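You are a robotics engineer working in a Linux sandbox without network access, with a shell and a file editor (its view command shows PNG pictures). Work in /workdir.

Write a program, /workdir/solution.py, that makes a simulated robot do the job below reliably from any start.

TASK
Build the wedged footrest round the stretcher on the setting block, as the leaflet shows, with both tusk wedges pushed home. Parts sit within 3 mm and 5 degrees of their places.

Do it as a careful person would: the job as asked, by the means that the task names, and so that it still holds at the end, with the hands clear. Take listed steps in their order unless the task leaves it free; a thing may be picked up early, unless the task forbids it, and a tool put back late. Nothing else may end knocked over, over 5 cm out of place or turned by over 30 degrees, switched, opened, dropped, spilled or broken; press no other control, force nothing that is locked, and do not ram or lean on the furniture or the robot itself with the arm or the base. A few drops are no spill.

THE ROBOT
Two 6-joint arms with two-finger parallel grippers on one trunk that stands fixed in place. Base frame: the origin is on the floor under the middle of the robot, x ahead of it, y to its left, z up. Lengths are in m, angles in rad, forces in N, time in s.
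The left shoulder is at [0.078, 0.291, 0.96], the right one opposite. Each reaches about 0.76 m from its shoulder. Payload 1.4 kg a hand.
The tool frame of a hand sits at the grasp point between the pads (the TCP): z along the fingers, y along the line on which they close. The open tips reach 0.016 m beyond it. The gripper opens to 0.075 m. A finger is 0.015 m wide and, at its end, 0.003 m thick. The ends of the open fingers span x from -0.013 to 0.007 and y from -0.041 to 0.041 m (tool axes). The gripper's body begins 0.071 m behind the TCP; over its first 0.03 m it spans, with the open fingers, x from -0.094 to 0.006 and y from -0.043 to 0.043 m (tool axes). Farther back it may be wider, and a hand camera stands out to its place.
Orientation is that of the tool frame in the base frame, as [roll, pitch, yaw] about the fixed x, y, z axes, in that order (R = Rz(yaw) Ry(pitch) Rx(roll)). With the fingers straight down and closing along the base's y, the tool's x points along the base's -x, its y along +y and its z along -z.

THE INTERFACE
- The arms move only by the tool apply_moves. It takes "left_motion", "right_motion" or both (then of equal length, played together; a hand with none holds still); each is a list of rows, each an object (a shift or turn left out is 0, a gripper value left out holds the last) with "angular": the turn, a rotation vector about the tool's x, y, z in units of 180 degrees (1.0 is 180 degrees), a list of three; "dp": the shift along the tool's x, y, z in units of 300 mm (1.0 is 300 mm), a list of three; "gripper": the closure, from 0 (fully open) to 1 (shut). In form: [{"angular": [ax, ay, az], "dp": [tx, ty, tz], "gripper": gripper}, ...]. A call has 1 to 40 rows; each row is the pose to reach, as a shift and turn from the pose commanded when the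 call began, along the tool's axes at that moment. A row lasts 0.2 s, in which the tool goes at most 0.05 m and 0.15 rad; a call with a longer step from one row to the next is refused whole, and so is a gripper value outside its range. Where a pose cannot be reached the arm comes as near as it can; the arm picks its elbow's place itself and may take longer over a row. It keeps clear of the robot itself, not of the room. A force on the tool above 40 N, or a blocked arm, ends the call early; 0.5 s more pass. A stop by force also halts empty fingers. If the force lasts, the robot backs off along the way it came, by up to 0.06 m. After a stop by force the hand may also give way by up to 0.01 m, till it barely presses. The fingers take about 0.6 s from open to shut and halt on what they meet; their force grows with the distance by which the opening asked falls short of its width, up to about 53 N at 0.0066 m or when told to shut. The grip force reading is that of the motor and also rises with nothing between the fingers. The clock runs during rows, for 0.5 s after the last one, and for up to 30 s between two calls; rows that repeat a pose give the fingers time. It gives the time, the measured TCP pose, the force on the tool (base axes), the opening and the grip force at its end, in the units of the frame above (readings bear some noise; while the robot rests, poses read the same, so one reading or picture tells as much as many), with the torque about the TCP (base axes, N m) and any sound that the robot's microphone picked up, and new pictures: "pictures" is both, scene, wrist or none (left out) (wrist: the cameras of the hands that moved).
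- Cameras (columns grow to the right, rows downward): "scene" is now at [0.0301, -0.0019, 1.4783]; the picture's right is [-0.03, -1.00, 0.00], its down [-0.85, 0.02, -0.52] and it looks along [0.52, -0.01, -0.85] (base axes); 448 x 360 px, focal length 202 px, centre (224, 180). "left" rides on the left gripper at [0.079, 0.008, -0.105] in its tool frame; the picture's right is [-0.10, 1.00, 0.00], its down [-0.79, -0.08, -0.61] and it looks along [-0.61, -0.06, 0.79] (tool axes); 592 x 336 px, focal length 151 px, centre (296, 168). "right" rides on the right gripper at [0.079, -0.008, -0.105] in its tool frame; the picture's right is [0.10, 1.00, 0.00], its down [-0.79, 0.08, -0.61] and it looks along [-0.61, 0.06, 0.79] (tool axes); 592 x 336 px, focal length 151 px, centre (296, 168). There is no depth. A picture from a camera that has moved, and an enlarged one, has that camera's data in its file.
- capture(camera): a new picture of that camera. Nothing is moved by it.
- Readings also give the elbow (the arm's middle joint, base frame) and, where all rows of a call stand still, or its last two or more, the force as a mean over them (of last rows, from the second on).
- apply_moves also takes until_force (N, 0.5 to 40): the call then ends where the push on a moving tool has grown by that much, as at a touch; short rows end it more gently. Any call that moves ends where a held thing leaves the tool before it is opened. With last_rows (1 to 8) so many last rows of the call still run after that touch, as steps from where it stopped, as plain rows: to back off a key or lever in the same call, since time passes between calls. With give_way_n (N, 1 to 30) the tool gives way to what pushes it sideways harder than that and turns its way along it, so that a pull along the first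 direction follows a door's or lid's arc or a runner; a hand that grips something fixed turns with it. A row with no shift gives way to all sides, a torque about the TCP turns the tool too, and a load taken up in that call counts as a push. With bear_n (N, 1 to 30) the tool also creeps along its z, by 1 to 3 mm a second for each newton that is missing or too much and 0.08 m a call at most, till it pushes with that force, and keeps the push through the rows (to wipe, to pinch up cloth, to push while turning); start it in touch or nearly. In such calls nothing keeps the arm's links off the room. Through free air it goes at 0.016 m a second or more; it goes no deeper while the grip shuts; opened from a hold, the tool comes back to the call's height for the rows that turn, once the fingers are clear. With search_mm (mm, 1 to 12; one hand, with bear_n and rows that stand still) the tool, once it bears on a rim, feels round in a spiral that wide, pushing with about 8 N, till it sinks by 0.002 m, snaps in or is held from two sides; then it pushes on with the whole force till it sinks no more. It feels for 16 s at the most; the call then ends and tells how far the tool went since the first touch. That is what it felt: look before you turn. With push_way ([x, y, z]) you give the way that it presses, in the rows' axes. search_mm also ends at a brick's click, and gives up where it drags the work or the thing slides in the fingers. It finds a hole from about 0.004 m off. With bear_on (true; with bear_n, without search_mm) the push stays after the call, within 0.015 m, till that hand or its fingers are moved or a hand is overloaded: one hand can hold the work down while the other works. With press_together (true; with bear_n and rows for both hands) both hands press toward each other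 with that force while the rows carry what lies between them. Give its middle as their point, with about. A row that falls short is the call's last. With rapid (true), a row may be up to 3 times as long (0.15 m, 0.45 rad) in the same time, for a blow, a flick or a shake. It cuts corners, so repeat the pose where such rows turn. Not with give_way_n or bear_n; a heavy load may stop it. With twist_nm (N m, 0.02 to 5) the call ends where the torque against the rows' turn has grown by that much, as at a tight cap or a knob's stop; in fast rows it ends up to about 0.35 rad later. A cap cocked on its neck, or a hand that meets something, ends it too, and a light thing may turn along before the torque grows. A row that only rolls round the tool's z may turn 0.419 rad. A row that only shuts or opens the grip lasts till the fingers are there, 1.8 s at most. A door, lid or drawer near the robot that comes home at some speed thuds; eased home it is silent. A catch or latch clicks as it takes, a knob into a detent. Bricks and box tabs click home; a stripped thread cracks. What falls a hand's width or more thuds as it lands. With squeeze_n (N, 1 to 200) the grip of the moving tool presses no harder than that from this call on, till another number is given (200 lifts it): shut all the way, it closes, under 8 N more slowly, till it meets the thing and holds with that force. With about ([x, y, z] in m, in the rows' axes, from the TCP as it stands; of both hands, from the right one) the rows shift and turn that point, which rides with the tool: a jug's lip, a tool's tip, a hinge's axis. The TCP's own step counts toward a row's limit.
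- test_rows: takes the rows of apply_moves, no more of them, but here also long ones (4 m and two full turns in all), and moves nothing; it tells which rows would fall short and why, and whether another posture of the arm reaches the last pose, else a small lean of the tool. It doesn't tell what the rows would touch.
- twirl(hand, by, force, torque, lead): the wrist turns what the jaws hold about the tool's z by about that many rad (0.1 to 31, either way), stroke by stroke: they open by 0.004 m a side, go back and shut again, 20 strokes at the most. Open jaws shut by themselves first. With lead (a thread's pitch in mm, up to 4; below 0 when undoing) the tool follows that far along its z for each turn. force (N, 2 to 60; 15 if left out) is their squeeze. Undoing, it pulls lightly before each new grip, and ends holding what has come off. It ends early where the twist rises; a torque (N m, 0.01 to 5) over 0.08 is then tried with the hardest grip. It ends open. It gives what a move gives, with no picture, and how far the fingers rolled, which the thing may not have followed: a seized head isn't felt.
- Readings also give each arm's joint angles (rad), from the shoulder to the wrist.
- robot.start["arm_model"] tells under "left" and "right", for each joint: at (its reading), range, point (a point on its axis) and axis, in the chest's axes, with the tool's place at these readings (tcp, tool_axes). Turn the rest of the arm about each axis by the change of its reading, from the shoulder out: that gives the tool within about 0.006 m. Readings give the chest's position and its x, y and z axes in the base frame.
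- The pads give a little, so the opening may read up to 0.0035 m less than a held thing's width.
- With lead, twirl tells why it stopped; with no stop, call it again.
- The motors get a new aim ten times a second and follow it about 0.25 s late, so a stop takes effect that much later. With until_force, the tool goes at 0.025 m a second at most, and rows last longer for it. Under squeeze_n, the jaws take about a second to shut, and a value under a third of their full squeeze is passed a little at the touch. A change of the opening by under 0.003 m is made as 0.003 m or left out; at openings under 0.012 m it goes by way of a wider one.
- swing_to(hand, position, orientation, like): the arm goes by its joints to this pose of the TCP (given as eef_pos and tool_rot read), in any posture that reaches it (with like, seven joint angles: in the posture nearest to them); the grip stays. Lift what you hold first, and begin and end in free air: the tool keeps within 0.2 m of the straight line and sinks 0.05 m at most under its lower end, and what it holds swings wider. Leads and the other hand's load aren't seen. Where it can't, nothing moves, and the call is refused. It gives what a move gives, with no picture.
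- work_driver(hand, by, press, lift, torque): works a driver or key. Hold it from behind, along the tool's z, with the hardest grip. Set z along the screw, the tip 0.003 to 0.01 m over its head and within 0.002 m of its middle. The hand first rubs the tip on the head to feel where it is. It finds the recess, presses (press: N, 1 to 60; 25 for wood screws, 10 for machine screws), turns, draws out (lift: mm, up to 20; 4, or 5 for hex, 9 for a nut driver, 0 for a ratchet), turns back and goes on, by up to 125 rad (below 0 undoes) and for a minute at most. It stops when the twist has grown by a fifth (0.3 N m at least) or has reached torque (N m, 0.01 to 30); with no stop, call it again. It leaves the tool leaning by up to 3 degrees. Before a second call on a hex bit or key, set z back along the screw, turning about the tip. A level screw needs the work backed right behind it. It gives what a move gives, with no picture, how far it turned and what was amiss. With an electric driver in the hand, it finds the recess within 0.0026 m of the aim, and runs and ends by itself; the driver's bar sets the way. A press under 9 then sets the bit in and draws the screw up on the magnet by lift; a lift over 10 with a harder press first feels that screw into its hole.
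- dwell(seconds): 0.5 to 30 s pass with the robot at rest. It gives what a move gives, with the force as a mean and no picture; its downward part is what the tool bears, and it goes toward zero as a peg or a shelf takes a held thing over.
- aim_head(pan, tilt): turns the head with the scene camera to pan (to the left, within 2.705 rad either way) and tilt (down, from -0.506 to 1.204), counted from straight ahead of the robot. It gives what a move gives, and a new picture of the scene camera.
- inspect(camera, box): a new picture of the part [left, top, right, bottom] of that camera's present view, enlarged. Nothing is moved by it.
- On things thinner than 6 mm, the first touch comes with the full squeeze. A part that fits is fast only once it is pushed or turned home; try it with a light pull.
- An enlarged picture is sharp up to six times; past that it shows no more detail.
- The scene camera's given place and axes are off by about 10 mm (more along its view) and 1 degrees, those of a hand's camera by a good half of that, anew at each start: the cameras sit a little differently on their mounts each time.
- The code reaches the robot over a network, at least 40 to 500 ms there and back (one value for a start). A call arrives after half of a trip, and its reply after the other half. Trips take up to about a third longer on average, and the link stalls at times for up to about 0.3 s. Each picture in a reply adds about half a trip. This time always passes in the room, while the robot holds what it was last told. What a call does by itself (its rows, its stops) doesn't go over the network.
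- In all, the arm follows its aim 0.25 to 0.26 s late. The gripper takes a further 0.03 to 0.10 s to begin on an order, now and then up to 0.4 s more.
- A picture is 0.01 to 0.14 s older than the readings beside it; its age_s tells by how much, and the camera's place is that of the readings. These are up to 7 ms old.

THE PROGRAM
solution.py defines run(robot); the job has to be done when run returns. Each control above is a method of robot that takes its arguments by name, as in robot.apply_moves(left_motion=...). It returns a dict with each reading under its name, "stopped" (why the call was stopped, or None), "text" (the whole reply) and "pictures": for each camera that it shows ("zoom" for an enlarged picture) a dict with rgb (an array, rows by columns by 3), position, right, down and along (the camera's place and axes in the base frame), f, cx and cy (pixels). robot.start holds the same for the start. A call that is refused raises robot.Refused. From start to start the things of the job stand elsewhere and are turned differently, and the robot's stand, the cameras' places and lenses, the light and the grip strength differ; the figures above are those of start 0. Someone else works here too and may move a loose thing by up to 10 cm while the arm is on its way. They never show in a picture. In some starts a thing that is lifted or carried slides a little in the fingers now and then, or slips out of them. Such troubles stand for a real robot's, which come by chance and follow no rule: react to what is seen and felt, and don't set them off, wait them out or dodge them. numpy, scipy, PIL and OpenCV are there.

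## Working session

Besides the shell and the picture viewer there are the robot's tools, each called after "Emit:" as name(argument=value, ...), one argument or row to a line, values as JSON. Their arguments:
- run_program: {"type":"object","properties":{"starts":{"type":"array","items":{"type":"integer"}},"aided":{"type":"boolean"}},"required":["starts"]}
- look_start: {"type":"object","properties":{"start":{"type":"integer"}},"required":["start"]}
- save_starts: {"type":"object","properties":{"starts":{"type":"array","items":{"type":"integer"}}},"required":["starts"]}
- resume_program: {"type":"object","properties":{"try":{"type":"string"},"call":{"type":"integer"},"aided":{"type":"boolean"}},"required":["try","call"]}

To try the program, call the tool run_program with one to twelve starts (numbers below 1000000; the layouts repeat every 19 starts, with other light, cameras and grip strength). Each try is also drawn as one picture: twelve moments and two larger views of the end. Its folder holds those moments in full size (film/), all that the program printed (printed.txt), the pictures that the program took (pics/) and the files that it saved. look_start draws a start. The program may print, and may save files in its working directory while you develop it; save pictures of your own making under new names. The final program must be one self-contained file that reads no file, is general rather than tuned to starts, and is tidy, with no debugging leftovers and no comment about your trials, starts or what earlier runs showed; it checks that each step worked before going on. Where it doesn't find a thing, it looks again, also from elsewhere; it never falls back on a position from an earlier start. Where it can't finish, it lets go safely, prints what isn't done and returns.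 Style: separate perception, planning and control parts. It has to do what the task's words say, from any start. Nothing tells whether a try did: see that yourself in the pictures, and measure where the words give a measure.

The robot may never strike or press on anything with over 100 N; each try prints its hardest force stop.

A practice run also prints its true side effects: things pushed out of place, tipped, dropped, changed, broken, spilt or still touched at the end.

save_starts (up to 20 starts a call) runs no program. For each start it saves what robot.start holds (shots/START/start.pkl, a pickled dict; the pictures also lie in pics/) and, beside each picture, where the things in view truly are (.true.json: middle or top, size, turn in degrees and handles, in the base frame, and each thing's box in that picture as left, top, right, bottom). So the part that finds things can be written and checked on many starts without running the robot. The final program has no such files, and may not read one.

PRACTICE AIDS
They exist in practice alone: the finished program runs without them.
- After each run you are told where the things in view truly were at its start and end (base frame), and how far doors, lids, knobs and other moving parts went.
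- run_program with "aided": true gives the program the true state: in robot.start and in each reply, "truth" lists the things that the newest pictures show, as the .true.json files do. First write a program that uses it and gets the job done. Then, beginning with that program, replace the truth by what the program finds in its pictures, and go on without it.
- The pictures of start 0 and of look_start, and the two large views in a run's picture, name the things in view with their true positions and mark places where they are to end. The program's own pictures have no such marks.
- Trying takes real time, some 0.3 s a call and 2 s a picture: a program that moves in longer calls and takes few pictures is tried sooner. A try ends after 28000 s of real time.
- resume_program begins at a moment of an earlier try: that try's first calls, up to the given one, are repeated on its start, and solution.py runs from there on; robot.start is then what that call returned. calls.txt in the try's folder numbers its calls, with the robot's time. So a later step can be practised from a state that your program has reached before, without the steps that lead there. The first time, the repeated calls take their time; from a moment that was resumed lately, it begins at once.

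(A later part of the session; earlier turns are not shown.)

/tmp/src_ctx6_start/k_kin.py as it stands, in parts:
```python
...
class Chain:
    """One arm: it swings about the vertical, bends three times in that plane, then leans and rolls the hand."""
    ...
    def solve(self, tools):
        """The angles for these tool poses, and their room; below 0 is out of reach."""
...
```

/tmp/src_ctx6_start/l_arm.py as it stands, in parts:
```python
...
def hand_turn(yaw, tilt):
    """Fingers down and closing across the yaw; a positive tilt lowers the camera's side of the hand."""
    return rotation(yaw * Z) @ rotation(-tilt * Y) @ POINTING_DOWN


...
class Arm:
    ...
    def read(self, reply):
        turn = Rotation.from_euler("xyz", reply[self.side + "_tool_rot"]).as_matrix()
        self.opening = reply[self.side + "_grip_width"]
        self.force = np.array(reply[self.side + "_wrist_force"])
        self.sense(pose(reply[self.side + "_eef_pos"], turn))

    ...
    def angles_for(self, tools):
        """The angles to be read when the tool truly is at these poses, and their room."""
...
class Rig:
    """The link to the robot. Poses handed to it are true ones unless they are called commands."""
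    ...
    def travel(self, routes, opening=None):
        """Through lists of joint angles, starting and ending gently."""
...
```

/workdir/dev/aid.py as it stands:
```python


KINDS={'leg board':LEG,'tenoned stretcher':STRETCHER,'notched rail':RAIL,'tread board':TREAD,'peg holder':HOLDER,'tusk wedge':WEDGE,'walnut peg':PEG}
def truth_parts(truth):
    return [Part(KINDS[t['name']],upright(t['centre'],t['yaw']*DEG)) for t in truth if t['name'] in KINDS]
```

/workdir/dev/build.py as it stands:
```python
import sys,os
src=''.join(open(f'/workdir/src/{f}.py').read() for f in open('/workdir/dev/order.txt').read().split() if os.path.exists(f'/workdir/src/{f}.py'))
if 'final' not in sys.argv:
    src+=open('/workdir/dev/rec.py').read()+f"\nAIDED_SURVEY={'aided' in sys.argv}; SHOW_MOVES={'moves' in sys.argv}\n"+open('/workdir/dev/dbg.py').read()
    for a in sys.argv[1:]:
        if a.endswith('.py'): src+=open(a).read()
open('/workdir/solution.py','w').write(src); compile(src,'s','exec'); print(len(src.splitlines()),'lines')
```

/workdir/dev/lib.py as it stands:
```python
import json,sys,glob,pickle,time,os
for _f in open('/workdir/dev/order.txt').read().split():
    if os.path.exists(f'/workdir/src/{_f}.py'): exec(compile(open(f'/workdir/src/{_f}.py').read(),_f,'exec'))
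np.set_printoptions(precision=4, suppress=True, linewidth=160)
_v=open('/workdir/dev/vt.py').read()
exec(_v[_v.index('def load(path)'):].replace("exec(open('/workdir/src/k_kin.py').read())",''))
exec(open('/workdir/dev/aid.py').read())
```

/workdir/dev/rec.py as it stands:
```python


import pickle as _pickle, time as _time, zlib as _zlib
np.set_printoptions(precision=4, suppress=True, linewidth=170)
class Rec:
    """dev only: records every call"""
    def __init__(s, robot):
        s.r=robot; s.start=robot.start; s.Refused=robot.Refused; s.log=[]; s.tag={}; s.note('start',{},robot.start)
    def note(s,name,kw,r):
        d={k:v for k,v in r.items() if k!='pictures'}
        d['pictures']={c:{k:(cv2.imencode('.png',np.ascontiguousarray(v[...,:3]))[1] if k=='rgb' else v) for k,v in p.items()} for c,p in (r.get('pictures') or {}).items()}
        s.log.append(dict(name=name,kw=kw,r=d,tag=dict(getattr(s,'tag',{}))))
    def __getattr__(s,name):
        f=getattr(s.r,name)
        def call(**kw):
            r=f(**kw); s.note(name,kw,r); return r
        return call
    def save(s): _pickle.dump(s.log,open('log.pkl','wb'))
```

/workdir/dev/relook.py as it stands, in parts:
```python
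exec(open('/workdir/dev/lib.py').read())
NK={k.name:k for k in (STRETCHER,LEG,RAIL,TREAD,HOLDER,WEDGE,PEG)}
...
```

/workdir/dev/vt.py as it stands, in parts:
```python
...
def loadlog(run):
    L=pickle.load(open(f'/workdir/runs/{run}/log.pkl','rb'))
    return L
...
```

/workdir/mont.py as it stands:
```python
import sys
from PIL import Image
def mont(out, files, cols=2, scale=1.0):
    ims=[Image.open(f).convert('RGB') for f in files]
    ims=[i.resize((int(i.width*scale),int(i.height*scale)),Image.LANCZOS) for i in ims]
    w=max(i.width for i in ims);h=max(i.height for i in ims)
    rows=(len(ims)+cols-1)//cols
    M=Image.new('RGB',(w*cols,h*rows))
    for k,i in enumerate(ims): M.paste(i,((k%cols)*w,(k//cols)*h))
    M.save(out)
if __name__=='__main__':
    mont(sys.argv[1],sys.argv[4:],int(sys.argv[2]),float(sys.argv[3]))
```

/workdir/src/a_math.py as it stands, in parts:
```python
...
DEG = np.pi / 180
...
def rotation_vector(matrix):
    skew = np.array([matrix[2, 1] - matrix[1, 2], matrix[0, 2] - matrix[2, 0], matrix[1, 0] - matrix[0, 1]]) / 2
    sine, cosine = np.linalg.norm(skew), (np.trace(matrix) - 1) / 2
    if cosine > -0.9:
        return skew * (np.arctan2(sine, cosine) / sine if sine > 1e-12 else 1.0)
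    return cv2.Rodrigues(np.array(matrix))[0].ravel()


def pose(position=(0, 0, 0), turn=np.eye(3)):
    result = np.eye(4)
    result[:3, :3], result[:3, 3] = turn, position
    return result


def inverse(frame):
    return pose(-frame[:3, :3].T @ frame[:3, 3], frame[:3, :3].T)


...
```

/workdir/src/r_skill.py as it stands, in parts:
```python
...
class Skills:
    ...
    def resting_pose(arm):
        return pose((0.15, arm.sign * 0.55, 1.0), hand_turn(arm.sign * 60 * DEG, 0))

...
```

```bash
cd /workdir; grep -E 'mount|plan|look r' runs/017_start74/dbg.txt | cut -c1-200; tail -22 runs/017_start73/dbg.txt | cut -c1-170; python3 - <<'E'
exec(open('/workdir/dev/lib.py').read())
L=loadlog('017_start73')
for l in L[-6:]: print(l['name'],l['r'].get('text','')[:420].replace('\n',' '))
E
d=runs/017_start74; python3 mont.py v/a.png 2 1.0 $d/ov_0045.jpg $d/ov_0072.jpg
```

```text
mount left [-2.6  7.6  8.2 -0.9 -0.4 -0.7]
mount right [-8.  -1.9  8.4  0.  -0.4  0.4]
[15] plan leg [550. 277. 800.] ('left', array([ 0.,  3., 46.]), 'tilt', 20, 'yaw', 5, 0, 'lean', 0, 1, 'drop', 0) (0.2s)
[43] plan leg [616. -77. 800.] ('right', array([ 0.,  5., 44.]), 'tilt', 40, 'yaw', -9, 0, 'lean', 0, 1, 'drop', 0) (0.0s)
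[45] look r hand[-44.4  16.5 -12.3  -5.3   4.6   9.2] str:0.33/161 leg:0.78/63 rai:0.68/48 rai:0.53/58 | leg[54.3 40.3  0.   0.   0.  17.8] LOST ['stretcher'] (3.5s)
[70] plan leg [615. -77. 800.] ('right', array([ 0.,  5., 44.]), 'tilt', 40, 'yaw', -8, 0, 'lean', 0, 1, 'drop', 0) (0.0s)
[72] look r hand[-34.1   1.7 -35.5  -6.8   6.    9.3] str:0.34/159 leg:0.76/73 rai:0.78/52 rai:0.40/63 | leg[45.5 18.1  0.   0.   0.  13.3] rai[0.3 1.4 0.  0.  0.  0.3] LOST ['stretcher', 'rail'] (2.1
[99] plan leg [615. -78. 800.] ('right', array([ 0.,  5., 44.]), 'tilt', 40, 'yaw', -8, 0, 'lean', 0, 1, 'drop', 0) (0.0s)
[101] look r hand[-52.8  -6.  -29.6  -5.3   6.6   4.6] str:0.49/149 leg:0.76/62 rai:0.35/75 rai:0.34/72 | leg[61.8  4.1  0.   0.   0.   7. ] LOST ['rail', 'rail'] (2.1s)
[19] look r hand[-0.8  1.4 -0.3 -0.   0.   0. ] str:0.93/122 peg:1.00/113 leg:0.96/176 tre:0.75/24 leg:0.96/70 rai:1.00/82 tre:1.00/6 peg:1.00/8 peg:0.97/22 wed:0.97/69 |
[20]   move r err[ 0.1  0.4  0.6 -0.1 -0.1  0.1] lag[-0.3 -0.6 -1.6  0.1  0.1 -0.1]
[21]   move r err[-1.6 -0.5 -1.8  0.1  0.3 -0.3] lag[ 0.7 -0.3 -0.5  0.1 -0.   0. ]
[22]   move r err[-0.4 -0.5 -1.1 -0.   0.   0. ] lag[ 0.9 -0.   0.1  0.1 -0.1  0. ]
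[23] opening 0 [0.0113]
[24]   move r err[ 0.2  0.2 -2.1 -0.1  0.1  0.1] lag[-0.1 -0.1  1.2  0.1 -0.1 -0. ]
Trouble: the arm fell short of its aim
[25] >> take_stock
[25] >> retire left
[26] opening 0.075 [0.0751]
[26] >> retire right
Trouble: swing_to was refused: it found no way there; nothing moved
[26] >> take_stock
[26] >> retire left
[27] opening 0.075 [0.0751]
[27] >> retire right
Trouble: swing_to was refused: it found no way there; nothing moved
[27] >> retire left
[28] opening 0.075 [0.0751]
[28] >> retire right
Not done: swing_to was refused: it found no way there; nothing moved
END 28 96
apply_moves clock: 51.2 left_eef_pos: [0.1437, 0.5496, 1.0024] left_tool_rot: [3.14, 0.005, -2.093] left_wrist_force: [0.1, 1.2, 0.5] left_mean force: [0.16, 0.09, 0.13] left_wrist_torque: [0.05, 0.01, 0.0] left_grip_width: 0.0751 left_grasp_force: 0.1 left_joint angles: [-1.218, 0.129, 0.0, 1.597, 1.41, 1.573, -0.169] left_elbow: [0.0788, 0.351, 1.2219] right_eef_pos: [0.4039, -0.2224, 0.7666] right_tool_rot: [-3.049, 0.562, -2
apply_moves clock: 52.5 left_eef_pos: [0.1437, 0.5496, 1.0024] left_tool_rot: [3.14, 0.005, -2.093] left_wrist_force: [0.1, 0.9, 0.1] left_wrist_torque: [0.03, 0.02, 0.02] left_grip_width: 0.0751 left_grasp_force: 0.0 left_joint angles: [-1.218, 0.129, 0.0, 1.597, 1.41, 1.573, -0.169] left_elbow: [0.0788, 0.351, 1.2219] right_eef_pos: [0.4041, -0.2222, 0.7685] right_tool_rot: [-3.047, 0.559, -2.881] right_wrist_force: [0.7, -0.3
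apply_moves clock: 56.7 left_eef_pos: [0.1437, 0.5496, 1.0024] left_tool_rot: [3.14, 0.005, -2.093] left_wrist_force: [0.2, 0.1, 0.8] left_wrist_torque: [0.02, 0.0, 0.0] left_grip_width: 0.0751 left_grasp_force: 0.0 left_joint angles: [-1.218, 0.129, 0.0, 1.597, 1.41, 1.573, -0.169] left_elbow: [0.0788, 0.351, 1.2219] right_eef_pos: [0.311, -0.2422, 0.77] right_tool_rot: [-3.049, 0.553, -2.882] right_wrist_force: [2.1, 0.3, -1.1
apply_moves clock: 57.8 left_eef_pos: [0.1436, 0.5496, 1.0024] left_tool_rot: [3.14, 0.005, -2.093] left_wrist_force: [0.9, -0.3, -0.6] left_mean force: [0.06, 0.09, 0.08] left_wrist_torque: [-0.01, 0.0, -0.03] left_grip_width: 0.0751 left_grasp_force: 0.0 left_joint angles: [-1.218, 0.129, 0.0, 1.597, 1.41, 1.573, -0.169] left_elbow: [0.0788, 0.351, 1.2219] right_eef_pos: [0.311, -0.2422, 0.7699] right_tool_rot: [-3.049, 0.553,
apply_moves clock: 59.2 left_eef_pos: [0.1436, 0.5496, 1.0024] left_tool_rot: [3.14, 0.005, -2.093] left_wrist_force: [-0.5, 0.6, 0.4] left_mean force: [0.5, -0.03, 0.5] left_wrist_torque: [0.02, -0.02, -0.01] left_grip_width: 0.0751 left_grasp_force: 0.0 left_joint angles: [-1.218, 0.129, 0.0, 1.597, 1.41, 1.573, -0.169] left_elbow: [0.0788, 0.351, 1.2219] right_eef_pos: [0.311, -0.2422, 0.7699] right_tool_rot: [-3.049, 0.553, 
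apply_moves clock: 60.6 left_eef_pos: [0.1436, 0.5496, 1.0024] left_tool_rot: [3.14, 0.005, -2.093] left_wrist_force: [1.2, -0.1, -0.3] left_mean force: [0.31, 0.35, 0.25] left_wrist_torque: [0.0, 0.0, 0.01] left_grip_width: 0.0751 left_grasp_force: 0.0 left_joint angles: [-1.218, 0.129, 0.0, 1.597, 1.41, 1.573, -0.169] left_elbow: [0.0788, 0.351, 1.2219] right_eef_pos: [0.3109, -0.2422, 0.7699] right_tool_rot: [-3.049, 0.553, -
```

```bash
cd /workdir; python3 - <<'E'
exec(open('/workdir/dev/lib.py').read())
L=loadlog('017_start73')
l=L[25]; t=l['r']['text']; print(t[t.index('right_eef_pos'):][:1500].replace('\n',' | ')[:1100])
ch=Chain(dict(L[0]['r'],pictures=None),'right'); print(ch.ranges/DEG); print(ch.solve(read(l['r'],'right'))[0]/DEG)
E
```

```text
right_eef_pos: [0.311, -0.2422, 0.77] | right_tool_rot: [-3.049, 0.553, -2.882] | right_wrist_force: [2.1, 0.3, -1.1] | right_wrist_torque: [0.02, -0.01, 0.04] | right_grip_width: 0.0111 | right_grasp_force: 55.4 | right_joint angles: [0.291, 0.133, 0.0, 2.779, -0.319, 1.679, 0.028] | right_elbow: [0.113, -0.2842, 1.2219] | right hand out of reach, approached as far as the arm can: row 17 (row 17: the arm would meet the robot's body; short by 0.004 m and 0.0 rad) | right joints allow a turn about the tool's z of: [0.0, -2.269] | chest position: [0.0, -0.0, 0.9601] | chest axes: [[1.0, 0.0, 0.0], [0.0, 1.0, 0.0], [0.0, 0.0, 1.0]] | head pan, tilt: [0.0, 1.052]
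[[-147.9989  173.0013]
 [ -88.0133  117.9868]
 [ -11.749   161.251 ]
 [ -74.2495  101.7505]
 [ -87.9988   88.0012]
 [-118.0075  117.9927]]
[ 16.7334   7.5178 145.4361  -4.4756   6.2919   1.6118]
```

View /workdir/v/a.png

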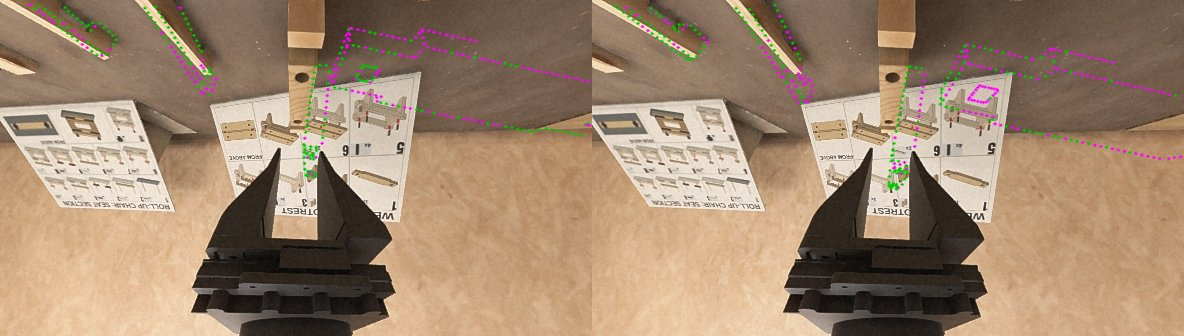

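```bash
cd /workdir; cat > dev/x3.py <<'E'

def _run(robot):
    rig=Rig(robot); out=[]; rng=np.random.default_rng(0)
    rig.travel({arm:[arm.angles_for(Skills.resting_pose(arm))[0]] for arm in rig.arms})
    while len(out)<260:
        arm=rig.arms[len(out)%2]
        y=arm.sign*rng.uniform(-0.08,0.6); z=rng.choice([0.76,0.77,0.8,0.86,0.92,0.98]); tilt=rng.uniform(-25,55)*DEG
        yaw=np.arctan2(y-arm.sign*0.291,0.25)+rng.uniform(-110,110)*DEG*rng.choice([0.4,1])
        tools=np.array([pose((x,y,z),hand_turn(yaw,tilt)) for x in np.arange(0.44,0.125,-0.008)])
        ang,room=arm.chain.solve(tools); ok=room>0.03
        if not ok[0]: continue
        n=len(ok) if ok.all() else int(np.argmin(ok))
        if n<12: continue
        steps=inverse(arm.command)@tools[:n]
        rows=[{"dp":(s[:3,3]/0.3).tolist(),"angular":(rotation_vector(s[:3,:3])/np.pi).tolist()} for s in steps]
        try: t=robot.test_rows(**{arm.side+'_motion':rows})['text']
        except robot.Refused as e: t='REFUSED '+str(e)
        out.append((arm.side,tools[:n],t))
    _pickle.dump(out,open('body.pkl','wb'))
E
python3 dev/build.py dev/x3.py
```

```text
2218 lines
```

Emit:
run_program(
  starts=[0],
  aided=true,
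)

```text
start 0: the program ran to its end; ended at 56 s after 263 calls; force stops 0; side effects: none; picture: runs/018_start0/film.png
truly, at the start (base frame, m): leg board middle [0.512, 0.18, 0.8], turned -86.0 degrees; tusk wedge middle [0.395, 0.027, 0.777], turned -81.0 degrees; notched rail middle [0.507, -0.302, 0.756], turned 4.0 degrees; tread board middle [0.503, 0.277, 0.749], turned -5.0 degrees; leg board middle [0.6, -0.232, 0.8], turned -74.0 degrees; tusk wedge middle [0.43, -0.194, 0.777], turned -81.0 degrees; notched rail middle [0.499, -0.423, 0.756], turned 148.0 degrees; tread board middle [0.491, 0.414, 0.749], turned -4.0 degrees; walnut peg middle [0.401, -0.015, 0.766], turned -81.0 degrees; walnut peg middle [0.409, -0.059, 0.766], turned -81.0 degrees; walnut peg middle [0.416, -0.102, 0.766], turned -81.0 degrees; walnut peg middle [0.423, -0.145, 0.766], turned -81.0 degrees; star knob middle [0.446, -0.56, 0.752], turned 90.0 degrees; tenoned stretcher middle [0.551, 0.0, 0.799], turned -90.0 degrees; peg holder middle [0.412, -0.08, 0.749], turned -81.0 degrees; star knob middle [0.526, -0.56, 0.752], turned 90.0 degrees
truly, at the end (base frame, m): leg board middle [0.512, 0.18, 0.8], turned -86.0 degrees; tusk wedge middle [0.395, 0.027, 0.777], turned -81.0 degrees; notched rail middle [0.507, -0.302, 0.756], turned 4.0 degrees; tread board middle [0.503, 0.277, 0.749], turned -5.0 degrees; leg board middle [0.6, -0.232, 0.8], turned -74.0 degrees; tusk wedge middle [0.43, -0.194, 0.777], turned -81.0 degrees; notched rail middle [0.499, -0.423, 0.756], turned 148.0 degrees; tread board middle [0.491, 0.414, 0.749], turned -4.0 degrees; walnut peg middle [0.401, -0.015, 0.766], turned -81.0 degrees; walnut peg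 middle [0.409, -0.059, 0.766], turned -81.0 degrees; walnut peg middle [0.416, -0.102, 0.766], turned -81.0 degrees; walnut peg middle [0.423, -0.145, 0.766], turned -81.0 degrees; star knob middle [0.446, -0.56, 0.752], turned 90.0 degrees; seat slat middle [0.499, -0.633, 0.75], turned 1.0 degrees
```

```bash
cd /workdir; wc -l src/*.py; cat dev/order.txt; cat dev/build.py; cat dev/sub.py; ls dev runs
```

```text
    98 src/a_math.py
    90 src/b_shape.py
    23 src/c_hand.py
    99 src/c_parts.py
    37 src/c_parts0.py
   316 src/d_fit.py
   149 src/e_survey.py
    89 src/k_kin.py
   231 src/l_arm.py
   219 src/m_eyes.py
   323 src/p_plan.py
   324 src/r_skill.py
   151 src/s_job.py
  2149 total
a_math b_shape c_parts c_hand d_fit e_survey k_kin l_arm m_eyes p_plan r_skill s_job
import sys,os
src=''.join(open(f'/workdir/src/{f}.py').read() for f in open('/workdir/dev/order.txt').read().split() if os.path.exists(f'/workdir/src/{f}.py'))
if 'final' not in sys.argv:
    src+=open('/workdir/dev/rec.py').read()+f"\nAIDED_SURVEY={'aided' in sys.argv}; SHOW_MOVES={'moves' in sys.argv}\n"+open('/workdir/dev/dbg.py').read()
    for a in sys.argv[1:]:
        if a.endswith('.py'): src+=open(a).read()
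open('/workdir/solution.py','w').write(src); compile(src,'s','exec'); print(len(src.splitlines()),'lines')
def sub(p,*pairs):
    p='/workdir/'+(p if '/' in p else 'src/'+p)+'.py'; s=open(p).read()
    for a,b in zip(pairs[::2],pairs[1::2]):
        assert s.count(a)==1,(p,a,s.count(a))
        s=s.replace(a,b)
    open(p,'w').write(s)
dev:
aid.py
base0.py
build.py
dbg.py
e1.py
e2.py
e3.py
e4.py
e5.py
e6.py
g.pkl
grid.py
help0.py
kin0.py
lib.py
order.txt
poses.pkl
rec.py
rect.py
relook.py
shp.py
sub.py
t1.py
t10.py
t11.py
t12.py
t13.py
t14.py
t15.py
t16.py
t17.py
t18.py
t19.py
t2.py
t20.py
t21.py
t22.py
t23.py
t24.py
t25.py
t26.py
t3.py
t4.py
t5.py
t6.py
t7.py
t8.py
t9.py
vt.py
x1.py
x2.py
x3.py

runs:
002_start0
003_start0
004_start0
005_start0
006_start0
006_start1
006_start4
007_start0
007_start1
007_start4
008_start1
009_start0
010_start0
011_start0
012_start0
013_start0
014_start19
014_start20
014_start21
014_start22
014_start23
014_start24
014_start25
014_start26
014_start27
014_start28
015_start0
015_start1
016_start38
016_start39
016_start43
016_start49
017_start57
017_start58
017_start60
017_start62
017_start64
017_start68
017_start73
017_start74
018_start0
```

```bash
cd /workdir; cat src/a_math.py src/b_shape.py src/c_parts.py src/c_hand.py
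```

```text
"""Builds the wedged footrest round the stretcher on the setting block.

The file has four parts: geometry, perception (shapes fitted to picture edges), control (the
soft arms) and planning (grasps, ways and the steps of the leaflet).
"""
import contextlib
import functools
import itertools

import cv2
import numpy as np
from scipy.spatial import ConvexHull
from scipy.spatial.transform import Rotation

# ======================================================================================
# Geometry
# ======================================================================================

MM = 1e-3
DEG = np.pi / 180
X, Y, Z = np.eye(3)


def rotation(vector):
    return cv2.Rodrigues(np.asarray(vector, float))[0]


def rotation_vector(matrix):
    skew = np.array([matrix[2, 1] - matrix[1, 2], matrix[0, 2] - matrix[2, 0], matrix[1, 0] - matrix[0, 1]]) / 2
    sine, cosine = np.linalg.norm(skew), (np.trace(matrix) - 1) / 2
    if cosine > -0.9:
        return skew * (np.arctan2(sine, cosine) / sine if sine > 1e-12 else 1.0)
    return cv2.Rodrigues(np.array(matrix))[0].ravel()


def pose(position=(0, 0, 0), turn=np.eye(3)):
    result = np.eye(4)
    result[:3, :3], result[:3, 3] = turn, position
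    return result


def inverse(frame):
    return pose(-frame[:3, :3].T @ frame[:3, 3], frame[:3, :3].T)


def apply(frame, points):
    """The points as seen from outside the frame, or from outside each of an array of frames."""
    if frame.ndim == 2:
        return np.asarray(points, float) @ frame[:3, :3].T + frame[:3, 3]
    return points @ np.swapaxes(frame[..., :3, :3], -1, -2) + frame[..., None, :3, 3]


def shifted(frame, shift):
    return pose(frame[:3, 3] + shift, frame[:3, :3])


def stepped(frame, step):
    """The frame shifted by step[:3] and turned about its own origin by step[3:], in outer axes."""
    return pose(frame[:3, 3] + step[:3], rotation(step[3:]) @ frame[:3, :3])


def difference(frame, start):
    """The step that leads from start to frame."""
    return np.r_[frame[:3, 3] - start[:3, 3], rotation_vector(frame[:3, :3] @ start[:3, :3].T)]


def turned_about(frame, point, vector):
    turn = rotation(vector)
    return pose(point + turn @ (frame[:3, 3] - point), turn @ frame[:3, :3])


def between(start, end, count):
    """Poses on the straight way from start to end, the start left out."""
    step = difference(end, start)
    return [stepped(start, step * share) for share in np.arange(1, count + 1) / count]


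def upright(position, yaw):
    return pose(position, rotation(yaw * Z))


def unit(vector):
    vector = np.asarray(vector, float)
    return vector / np.maximum(np.linalg.norm(vector, axis=-1, keepdims=True), 1e-12)


def squared(matrix):
    """The rotation nearest to a matrix of rounded numbers."""
    left, _, right = np.linalg.svd(matrix)
    return left @ right


def yaw_of(frame):
    return np.arctan2(frame[1, 0], frame[0, 0])


def wrapped(angle, period=2 * np.pi):
    return (angle + period / 2) % period - period / 2


# ======================================================================================
# Perception: the shapes of things
# ======================================================================================

CREASE, OUTLINE_ONLY, RIM = 0, 1, 2


class Shape:
    """Points along a thing's edges with the two faces that meet there, and convex solids that fill it.

    Measures are given in mm and kept in m.
    """

    SPACING = 0.7 * MM

    def __init__(self, grain=8):
        self.samples = np.zeros((0, 13))
        self.solids = []
        self.skin = np.zeros((0, 3))
        self.grain = grain * MM

    def add_edge(self, start, end, normal, other_normal, kind=CREASE):
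        start, end = np.asarray(start, float) * MM, np.asarray(end, float) * MM
        count = max(1, round(np.linalg.norm(end - start) / self.SPACING))
        points = start + np.outer((np.arange(count) + 0.5) / count, end - start)
        common = np.r_[unit(end - start), unit(normal), unit(other_normal), kind]
        self.samples = np.vstack([self.samples, np.hstack([points, np.tile(common, (count, 1))])])

    def add_solid(self, corners):
        corners = np.asarray(corners, float) * MM
        hull = ConvexHull(corners)
        self.solids.append(np.unique(hull.equations.round(7), axis=0))
        points = [corners[hull.vertices]]
        for triangle in corners[hull.simplices]:
            count = int(2 * np.ptp(triangle, axis=0).max() / self.grain) + 1
            shares = np.array([(a, b, count - a - b) for a in range(count + 1) for b in range(count + 1 - a)])
            points.append(shares @ triangle / count)
        points = np.vstack(points)
        spaced = np.unique(np.round(points / self.grain), axis=0, return_index=True)[1]
        self.skin = np.vstack([self.skin, points[np.union1d(spaced, np.arange(len(hull.vertices)))]])
        self.low, self.high = self.skin.min(axis=0), self.skin.max(axis=0)
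        return self

    def add_box(self, xs, ys, zs):
        return self.add_solid(list(itertools.product(xs, ys, zs)))

    def add_plate(self, outline, axes, half, hole=False, faces=(1, -1)):
        """The edges of a counter-clockwise outline in axes[0] and axes[1], drawn out along axes[2]."""
        first, second, across = axes
        points = np.array(outline) @ [first, second]
        ends = np.roll(points, -1, axis=0)
        walls = unit(np.cross(ends - points, np.cross(first, second))) * (-1 if hole else 1)
        for index, (start, end, wall) in enumerate(zip(points, ends, walls)):
            for side in faces:
                lift = side * half * across
                self.add_edge(start + lift, end + lift, side * across, wall, RIM if hole else CREASE)
            before = walls[index - 1]
            if not hole and before @ wall < 0.9 and before @ (end - start) < 0:
                self.add_edge(start - half * across, start + half * across, before, wall)

    def add_convex(self, corners, smooth=0.9):
        """A convex piece; where its faces meet at a flat angle the edge shows only as an outline."""
        corners = np.asarray(corners, float)
        hull = ConvexHull(corners)
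        for face, (triangle, neighbours) in enumerate(zip(hull.simplices, hull.neighbors)):
            for corner, neighbour in enumerate(neighbours):
                normal, other = hull.equations[face, :3], hull.equations[neighbour, :3]
                if neighbour > face and normal @ other < 0.99999:
                    start, end = corners[np.delete(triangle, corner)]
                    self.add_edge(start, end, normal, other, OUTLINE_ONLY if normal @ other > smooth else CREASE)
        return self.add_solid(corners)

    def box_corners(self):
        return np.array(list(itertools.product(*zip(self.low, self.high))))


def circle(centre, radius, count=24):
    angles = np.arange(count) * 2 * np.pi / count
    return np.array(centre) + radius * np.c_[np.cos(angles), np.sin(angles)]


def rectangle(xs, ys):
    return [(min(xs), min(ys)), (max(xs), min(ys)), (max(xs), max(ys)), (min(xs), max(ys))]


def mirrored(half):
    """A whole outline from its right half, given from the bottom upward."""
    return half + [(-u, v) for u, v in reversed(half) if u != 0]


TABLE = 0.74


class Kind:
    """A sort of part: its shape, the turns after which it looks the same, and how the fingers take it.

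    They close along the axis across, on the given width, from a gap to either side, with their pads
    at one of the holds. It goes into its seat from above and must find an opening at each of the heights
    called gates. If the hand has no room down there, it lets go at one of the heights called drops.
    """

    def __init__(self, name, shape, weight, across, width, holds=(), gates=(0,), drops=(0,), turns=2, flips=False, gap=7):
        self.name, self.shape, self.weight, self.across, self.turns = name, shape, weight, across, turns
        self.width, self.holds, self.gates, self.gap = width * MM, np.array(holds) * MM, np.array(gates) * MM, gap * MM
        self.drops, self.opening, self.lies_at = np.array(drops) * MM, self.width + 2 * self.gap, TABLE - shape.low[2]
        self.symmetries = np.array([pose(turn=rotation(2 * np.pi * step / turns * Z) @ rotation(flip * np.pi * X))
                                    for flip in range(1 + flips) for step in range(turns)])


def leg_shape():
    shape = Shape()
    radius = (42.5 ** 2 + 25.6 ** 2) / (2 * 25.6)
    arch = [(radius * np.sin(angle), -34.3 - radius + radius * np.cos(angle))
            for angle in np.linspace(0, np.arcsin(42.5 / radius), 9)]
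    notch = [(59.5, 60), (58.8, 59.2), (58.8, 44), (45.9, 44), (45.9, 59.2), (45.2, 60)]
    shape.add_plate(mirrored(arch + [(68, -60), (68, 60)] + notch), (Y, Z, X), 10)
    shape.add_plate(rectangle((-21.2, 21.2), (-10.6, 9.2)), (Y, Z, X), 10, hole=True)
    for side in (1, -1):
        shape.add_plate(circle((0, side * 35), 5.6), (X, Y, Z), 60, hole=True, faces=(1,))
        for ys, zs in (((43, 68), (-60, 44)), ((59.2, 68), (44, 60)), ((21.5, 44), (-38, 44))):
            shape.add_box((-10, 10), side * np.array(ys), zs)
    return shape.add_box((-10, 10), (-45.5, 45.5), (9.5, 60)).add_box((-10, 10), (-39, 39), (-33, -11.5))


def stretcher_shape():
    shape = Shape()
    tenon = [(90, -28), (90, -20), (141, -20), (142, -19), (142, 19), (141, 20), (90, 20), (90, 28)]
    shape.add_plate(mirrored(tenon), (X, Y, Z), 9)
    for side in (1, -1):
        shape.add_plate(rectangle((side * 108.8, side * 123.5), (-6.8, 6.8)), (X, Y, Z), 9, hole=True, faces=(1,))
    shape.add_box((-90, 90), (-28, 28), (-9, 9)).add_box((-142, 142), (-19.5, 19.5), (-9, 9))
    return shape


def rail_shape():
    shape = Shape()
    notch = [(88.4, -16), (89.4, -15), (89.4, 0), (110.8, 0), (110.8, -15), (111.8, -16)]
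    shape.add_plate(mirrored(notch + [(130, -16), (130, 16)]), (X, Z, Y), 6)
    for xs, zs in (((-130, 130), (0, 16)), ((-88, 88), (-16, 0)), ((112, 130), (-16, 0)), ((-130, -112), (-16, 0))):
        shape.add_box(xs, (-6, 6), zs)
    return shape


def board_shape(length, width, holes=()):
    shape = Shape()
    shape.add_plate(rectangle((-length / 2, length / 2), (-width / 2, width / 2)), (X, Y, Z), 9)
    for hole in holes:
        shape.add_plate(circle((hole, 0), 5.4), (X, Y, Z), 9, hole=True)
    return shape.add_box((-length / 2, length / 2), (-width / 2, width / 2), (-9, 9))


def wedge_shape():
    """Its straight face, which belongs against the leg, looks along -x."""
    return Shape(grain=5).add_convex([(x, y, z) for x, z in ((-8, 32), (8, 32), (-8, -32), (1, -32)) for y in (-6, 6)])


def peg_shape():
    rings = ((3.8, -20), (4.9, -18.9), (4.9, 18.9), (3.8, 20))
    return Shape(grain=5).add_convex([(x, y, z) for radius, z in rings for x, y in circle((0, 0), radius, 16)], 0.6)


STRETCHER = Kind("stretcher", stretcher_shape(), 1.2, Y, 56, [(0, 0, 6)])
STRETCHER.lies_at += 50 * MM
LEG = Kind("leg", leg_shape(), 1.4, X, 20, [(0, y, 38) for y in (0, -12, 12, -24, 24)])
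RAIL = Kind("rail", rail_shape(), 0.45, Y, 12, [(x, 0, 2) for x in (0, -20, 20, -40, 40, -60, 60, -78, 78, -118, 118)], gates=(32, 16))
TREAD = Kind("tread", board_shape(280, 58, (-100, 100)), 1.4, Y, 58, [(x, 0, 3) for x in (0, -20, 20, -40, 40, -60, 60)],
             gates=(18,), flips=True, gap=5)
HOLDER = Kind("peg holder", board_shape(271, 48), 1.3, Y, 48, [(x, 0, 3) for x in (0, -44, 44, -88, 88)])
WEDGE = Kind("wedge", wedge_shape(), 0.06, Y, 12, [(x, 0, z) for z in (24, 28) for x in (0, 2, 4, 6)], gates=(33,),
             drops=(0, 5, 10, 17), turns=1, gap=6)
PEG = Kind("peg", peg_shape(), 0.02, Y, 10, [(0, 0, 14)], gates=(22,), turns=24, flips=True, gap=6)
BLOCK = Shape().add_box((-46, 46), (-36, 36), (-59, -4))

IN_HOLDER = {PEG: [pose((x * MM, 0, 17 * MM)) for x in (-66, -22, 22, 66)],
             WEDGE: [upright((x * MM, 0, 28 * MM), yaw) @ pose(2.8 * MM * X) for yaw in (0, np.pi) for x in (-111.5, 111.5)]}


def place_of(kind, end=0, side=0):
    """Where a part belongs, in the stretcher's axes: at which end, and to which side."""
    along, across, up = {LEG: (100, 0, 1), WEDGE: (118, 0, 8), RAIL: (0, 52.5, 45),
                         PEG: (100, 35, 59), TREAD: (0, 35, 70)}[kind]
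    return upright(np.array([end * along, side * across, up]) * MM, np.pi if end < 0 else 0)


SIGNS = (1, -1)
SEATS = [*((LEG, end, 0) for end in SIGNS), *((WEDGE, end, 0) for end in SIGNS), *((RAIL, 0, side) for side in SIGNS),
         *((PEG, end, side) for side in SIGNS for end in SIGNS), *((TREAD, 0, side) for side in SIGNS)]


def finger_shape(side):
    """A finger in the tool's axes, its pad at y = 0; its outline serves to find how the camera sits."""
    shape, flip = Shape(grain=6), np.array([1, side, 1])
    shape.add_edge(flip * (6.8, 2.0, 11), flip * (7.45, 5.6, -11), X, X)
    shape.add_edge(flip * (8.1, 6.2, -16), flip * (8.5, 18.65, -46), X, X)
    shape.add_edge(flip * (-8.0, -0.15, 14), flip * (-38, 1.05, -20), -side * Y, -side * Y)
    shape.add_edge(flip * (5.8, 0, 15.2), flip * (-4.5, 0, 15.7), -side * Y, -side * Y)
    waist = [(7.4, 1, -14), (7.4, 5.8, -14), (-33, 1, -14), (-33, 5.8, -14)]
    shape.add_solid(flip * np.array([(6, 0.2, 16), (-5.5, 0.2, 16), (6, 2, 16), (-5.5, 2, 16), *waist]))
    shape.grain = 10 * MM
    shape.add_solid(flip * np.array([*waist, (8.5, 3, -54), (8.5, 22, -54), (-72, 3, -54), (-72, 22, -54)]))
    return shape.add_box((-94, 9), (0, side * 25), (-54, -71))


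FINGERS = {side: finger_shape(side) for side in (1, -1)}
PALM = Shape(grain=14).add_box((-94, 8), (-48, 48), (-101, -60)).add_box((-74, -14), (-30, 30), (-101, -200))
CAMERA = Shape(grain=12).add_box((-14, 14), (-14, 14), (-24, 3))
UPPER_ARM = Shape(grain=30).add_box((-42, 42), (-42, 42), (-20, 300))
FOREARM = Shape(grain=25).add_box((-45, 45), (-35, 35), (0, 280))
WRIST = Shape(grain=20).add_box((-50, 50), (-38, 38), (-30, 108))
TRUNK = Shape(grain=100).add_box((-100, 70), (-240, 240), (700, 1550))
```

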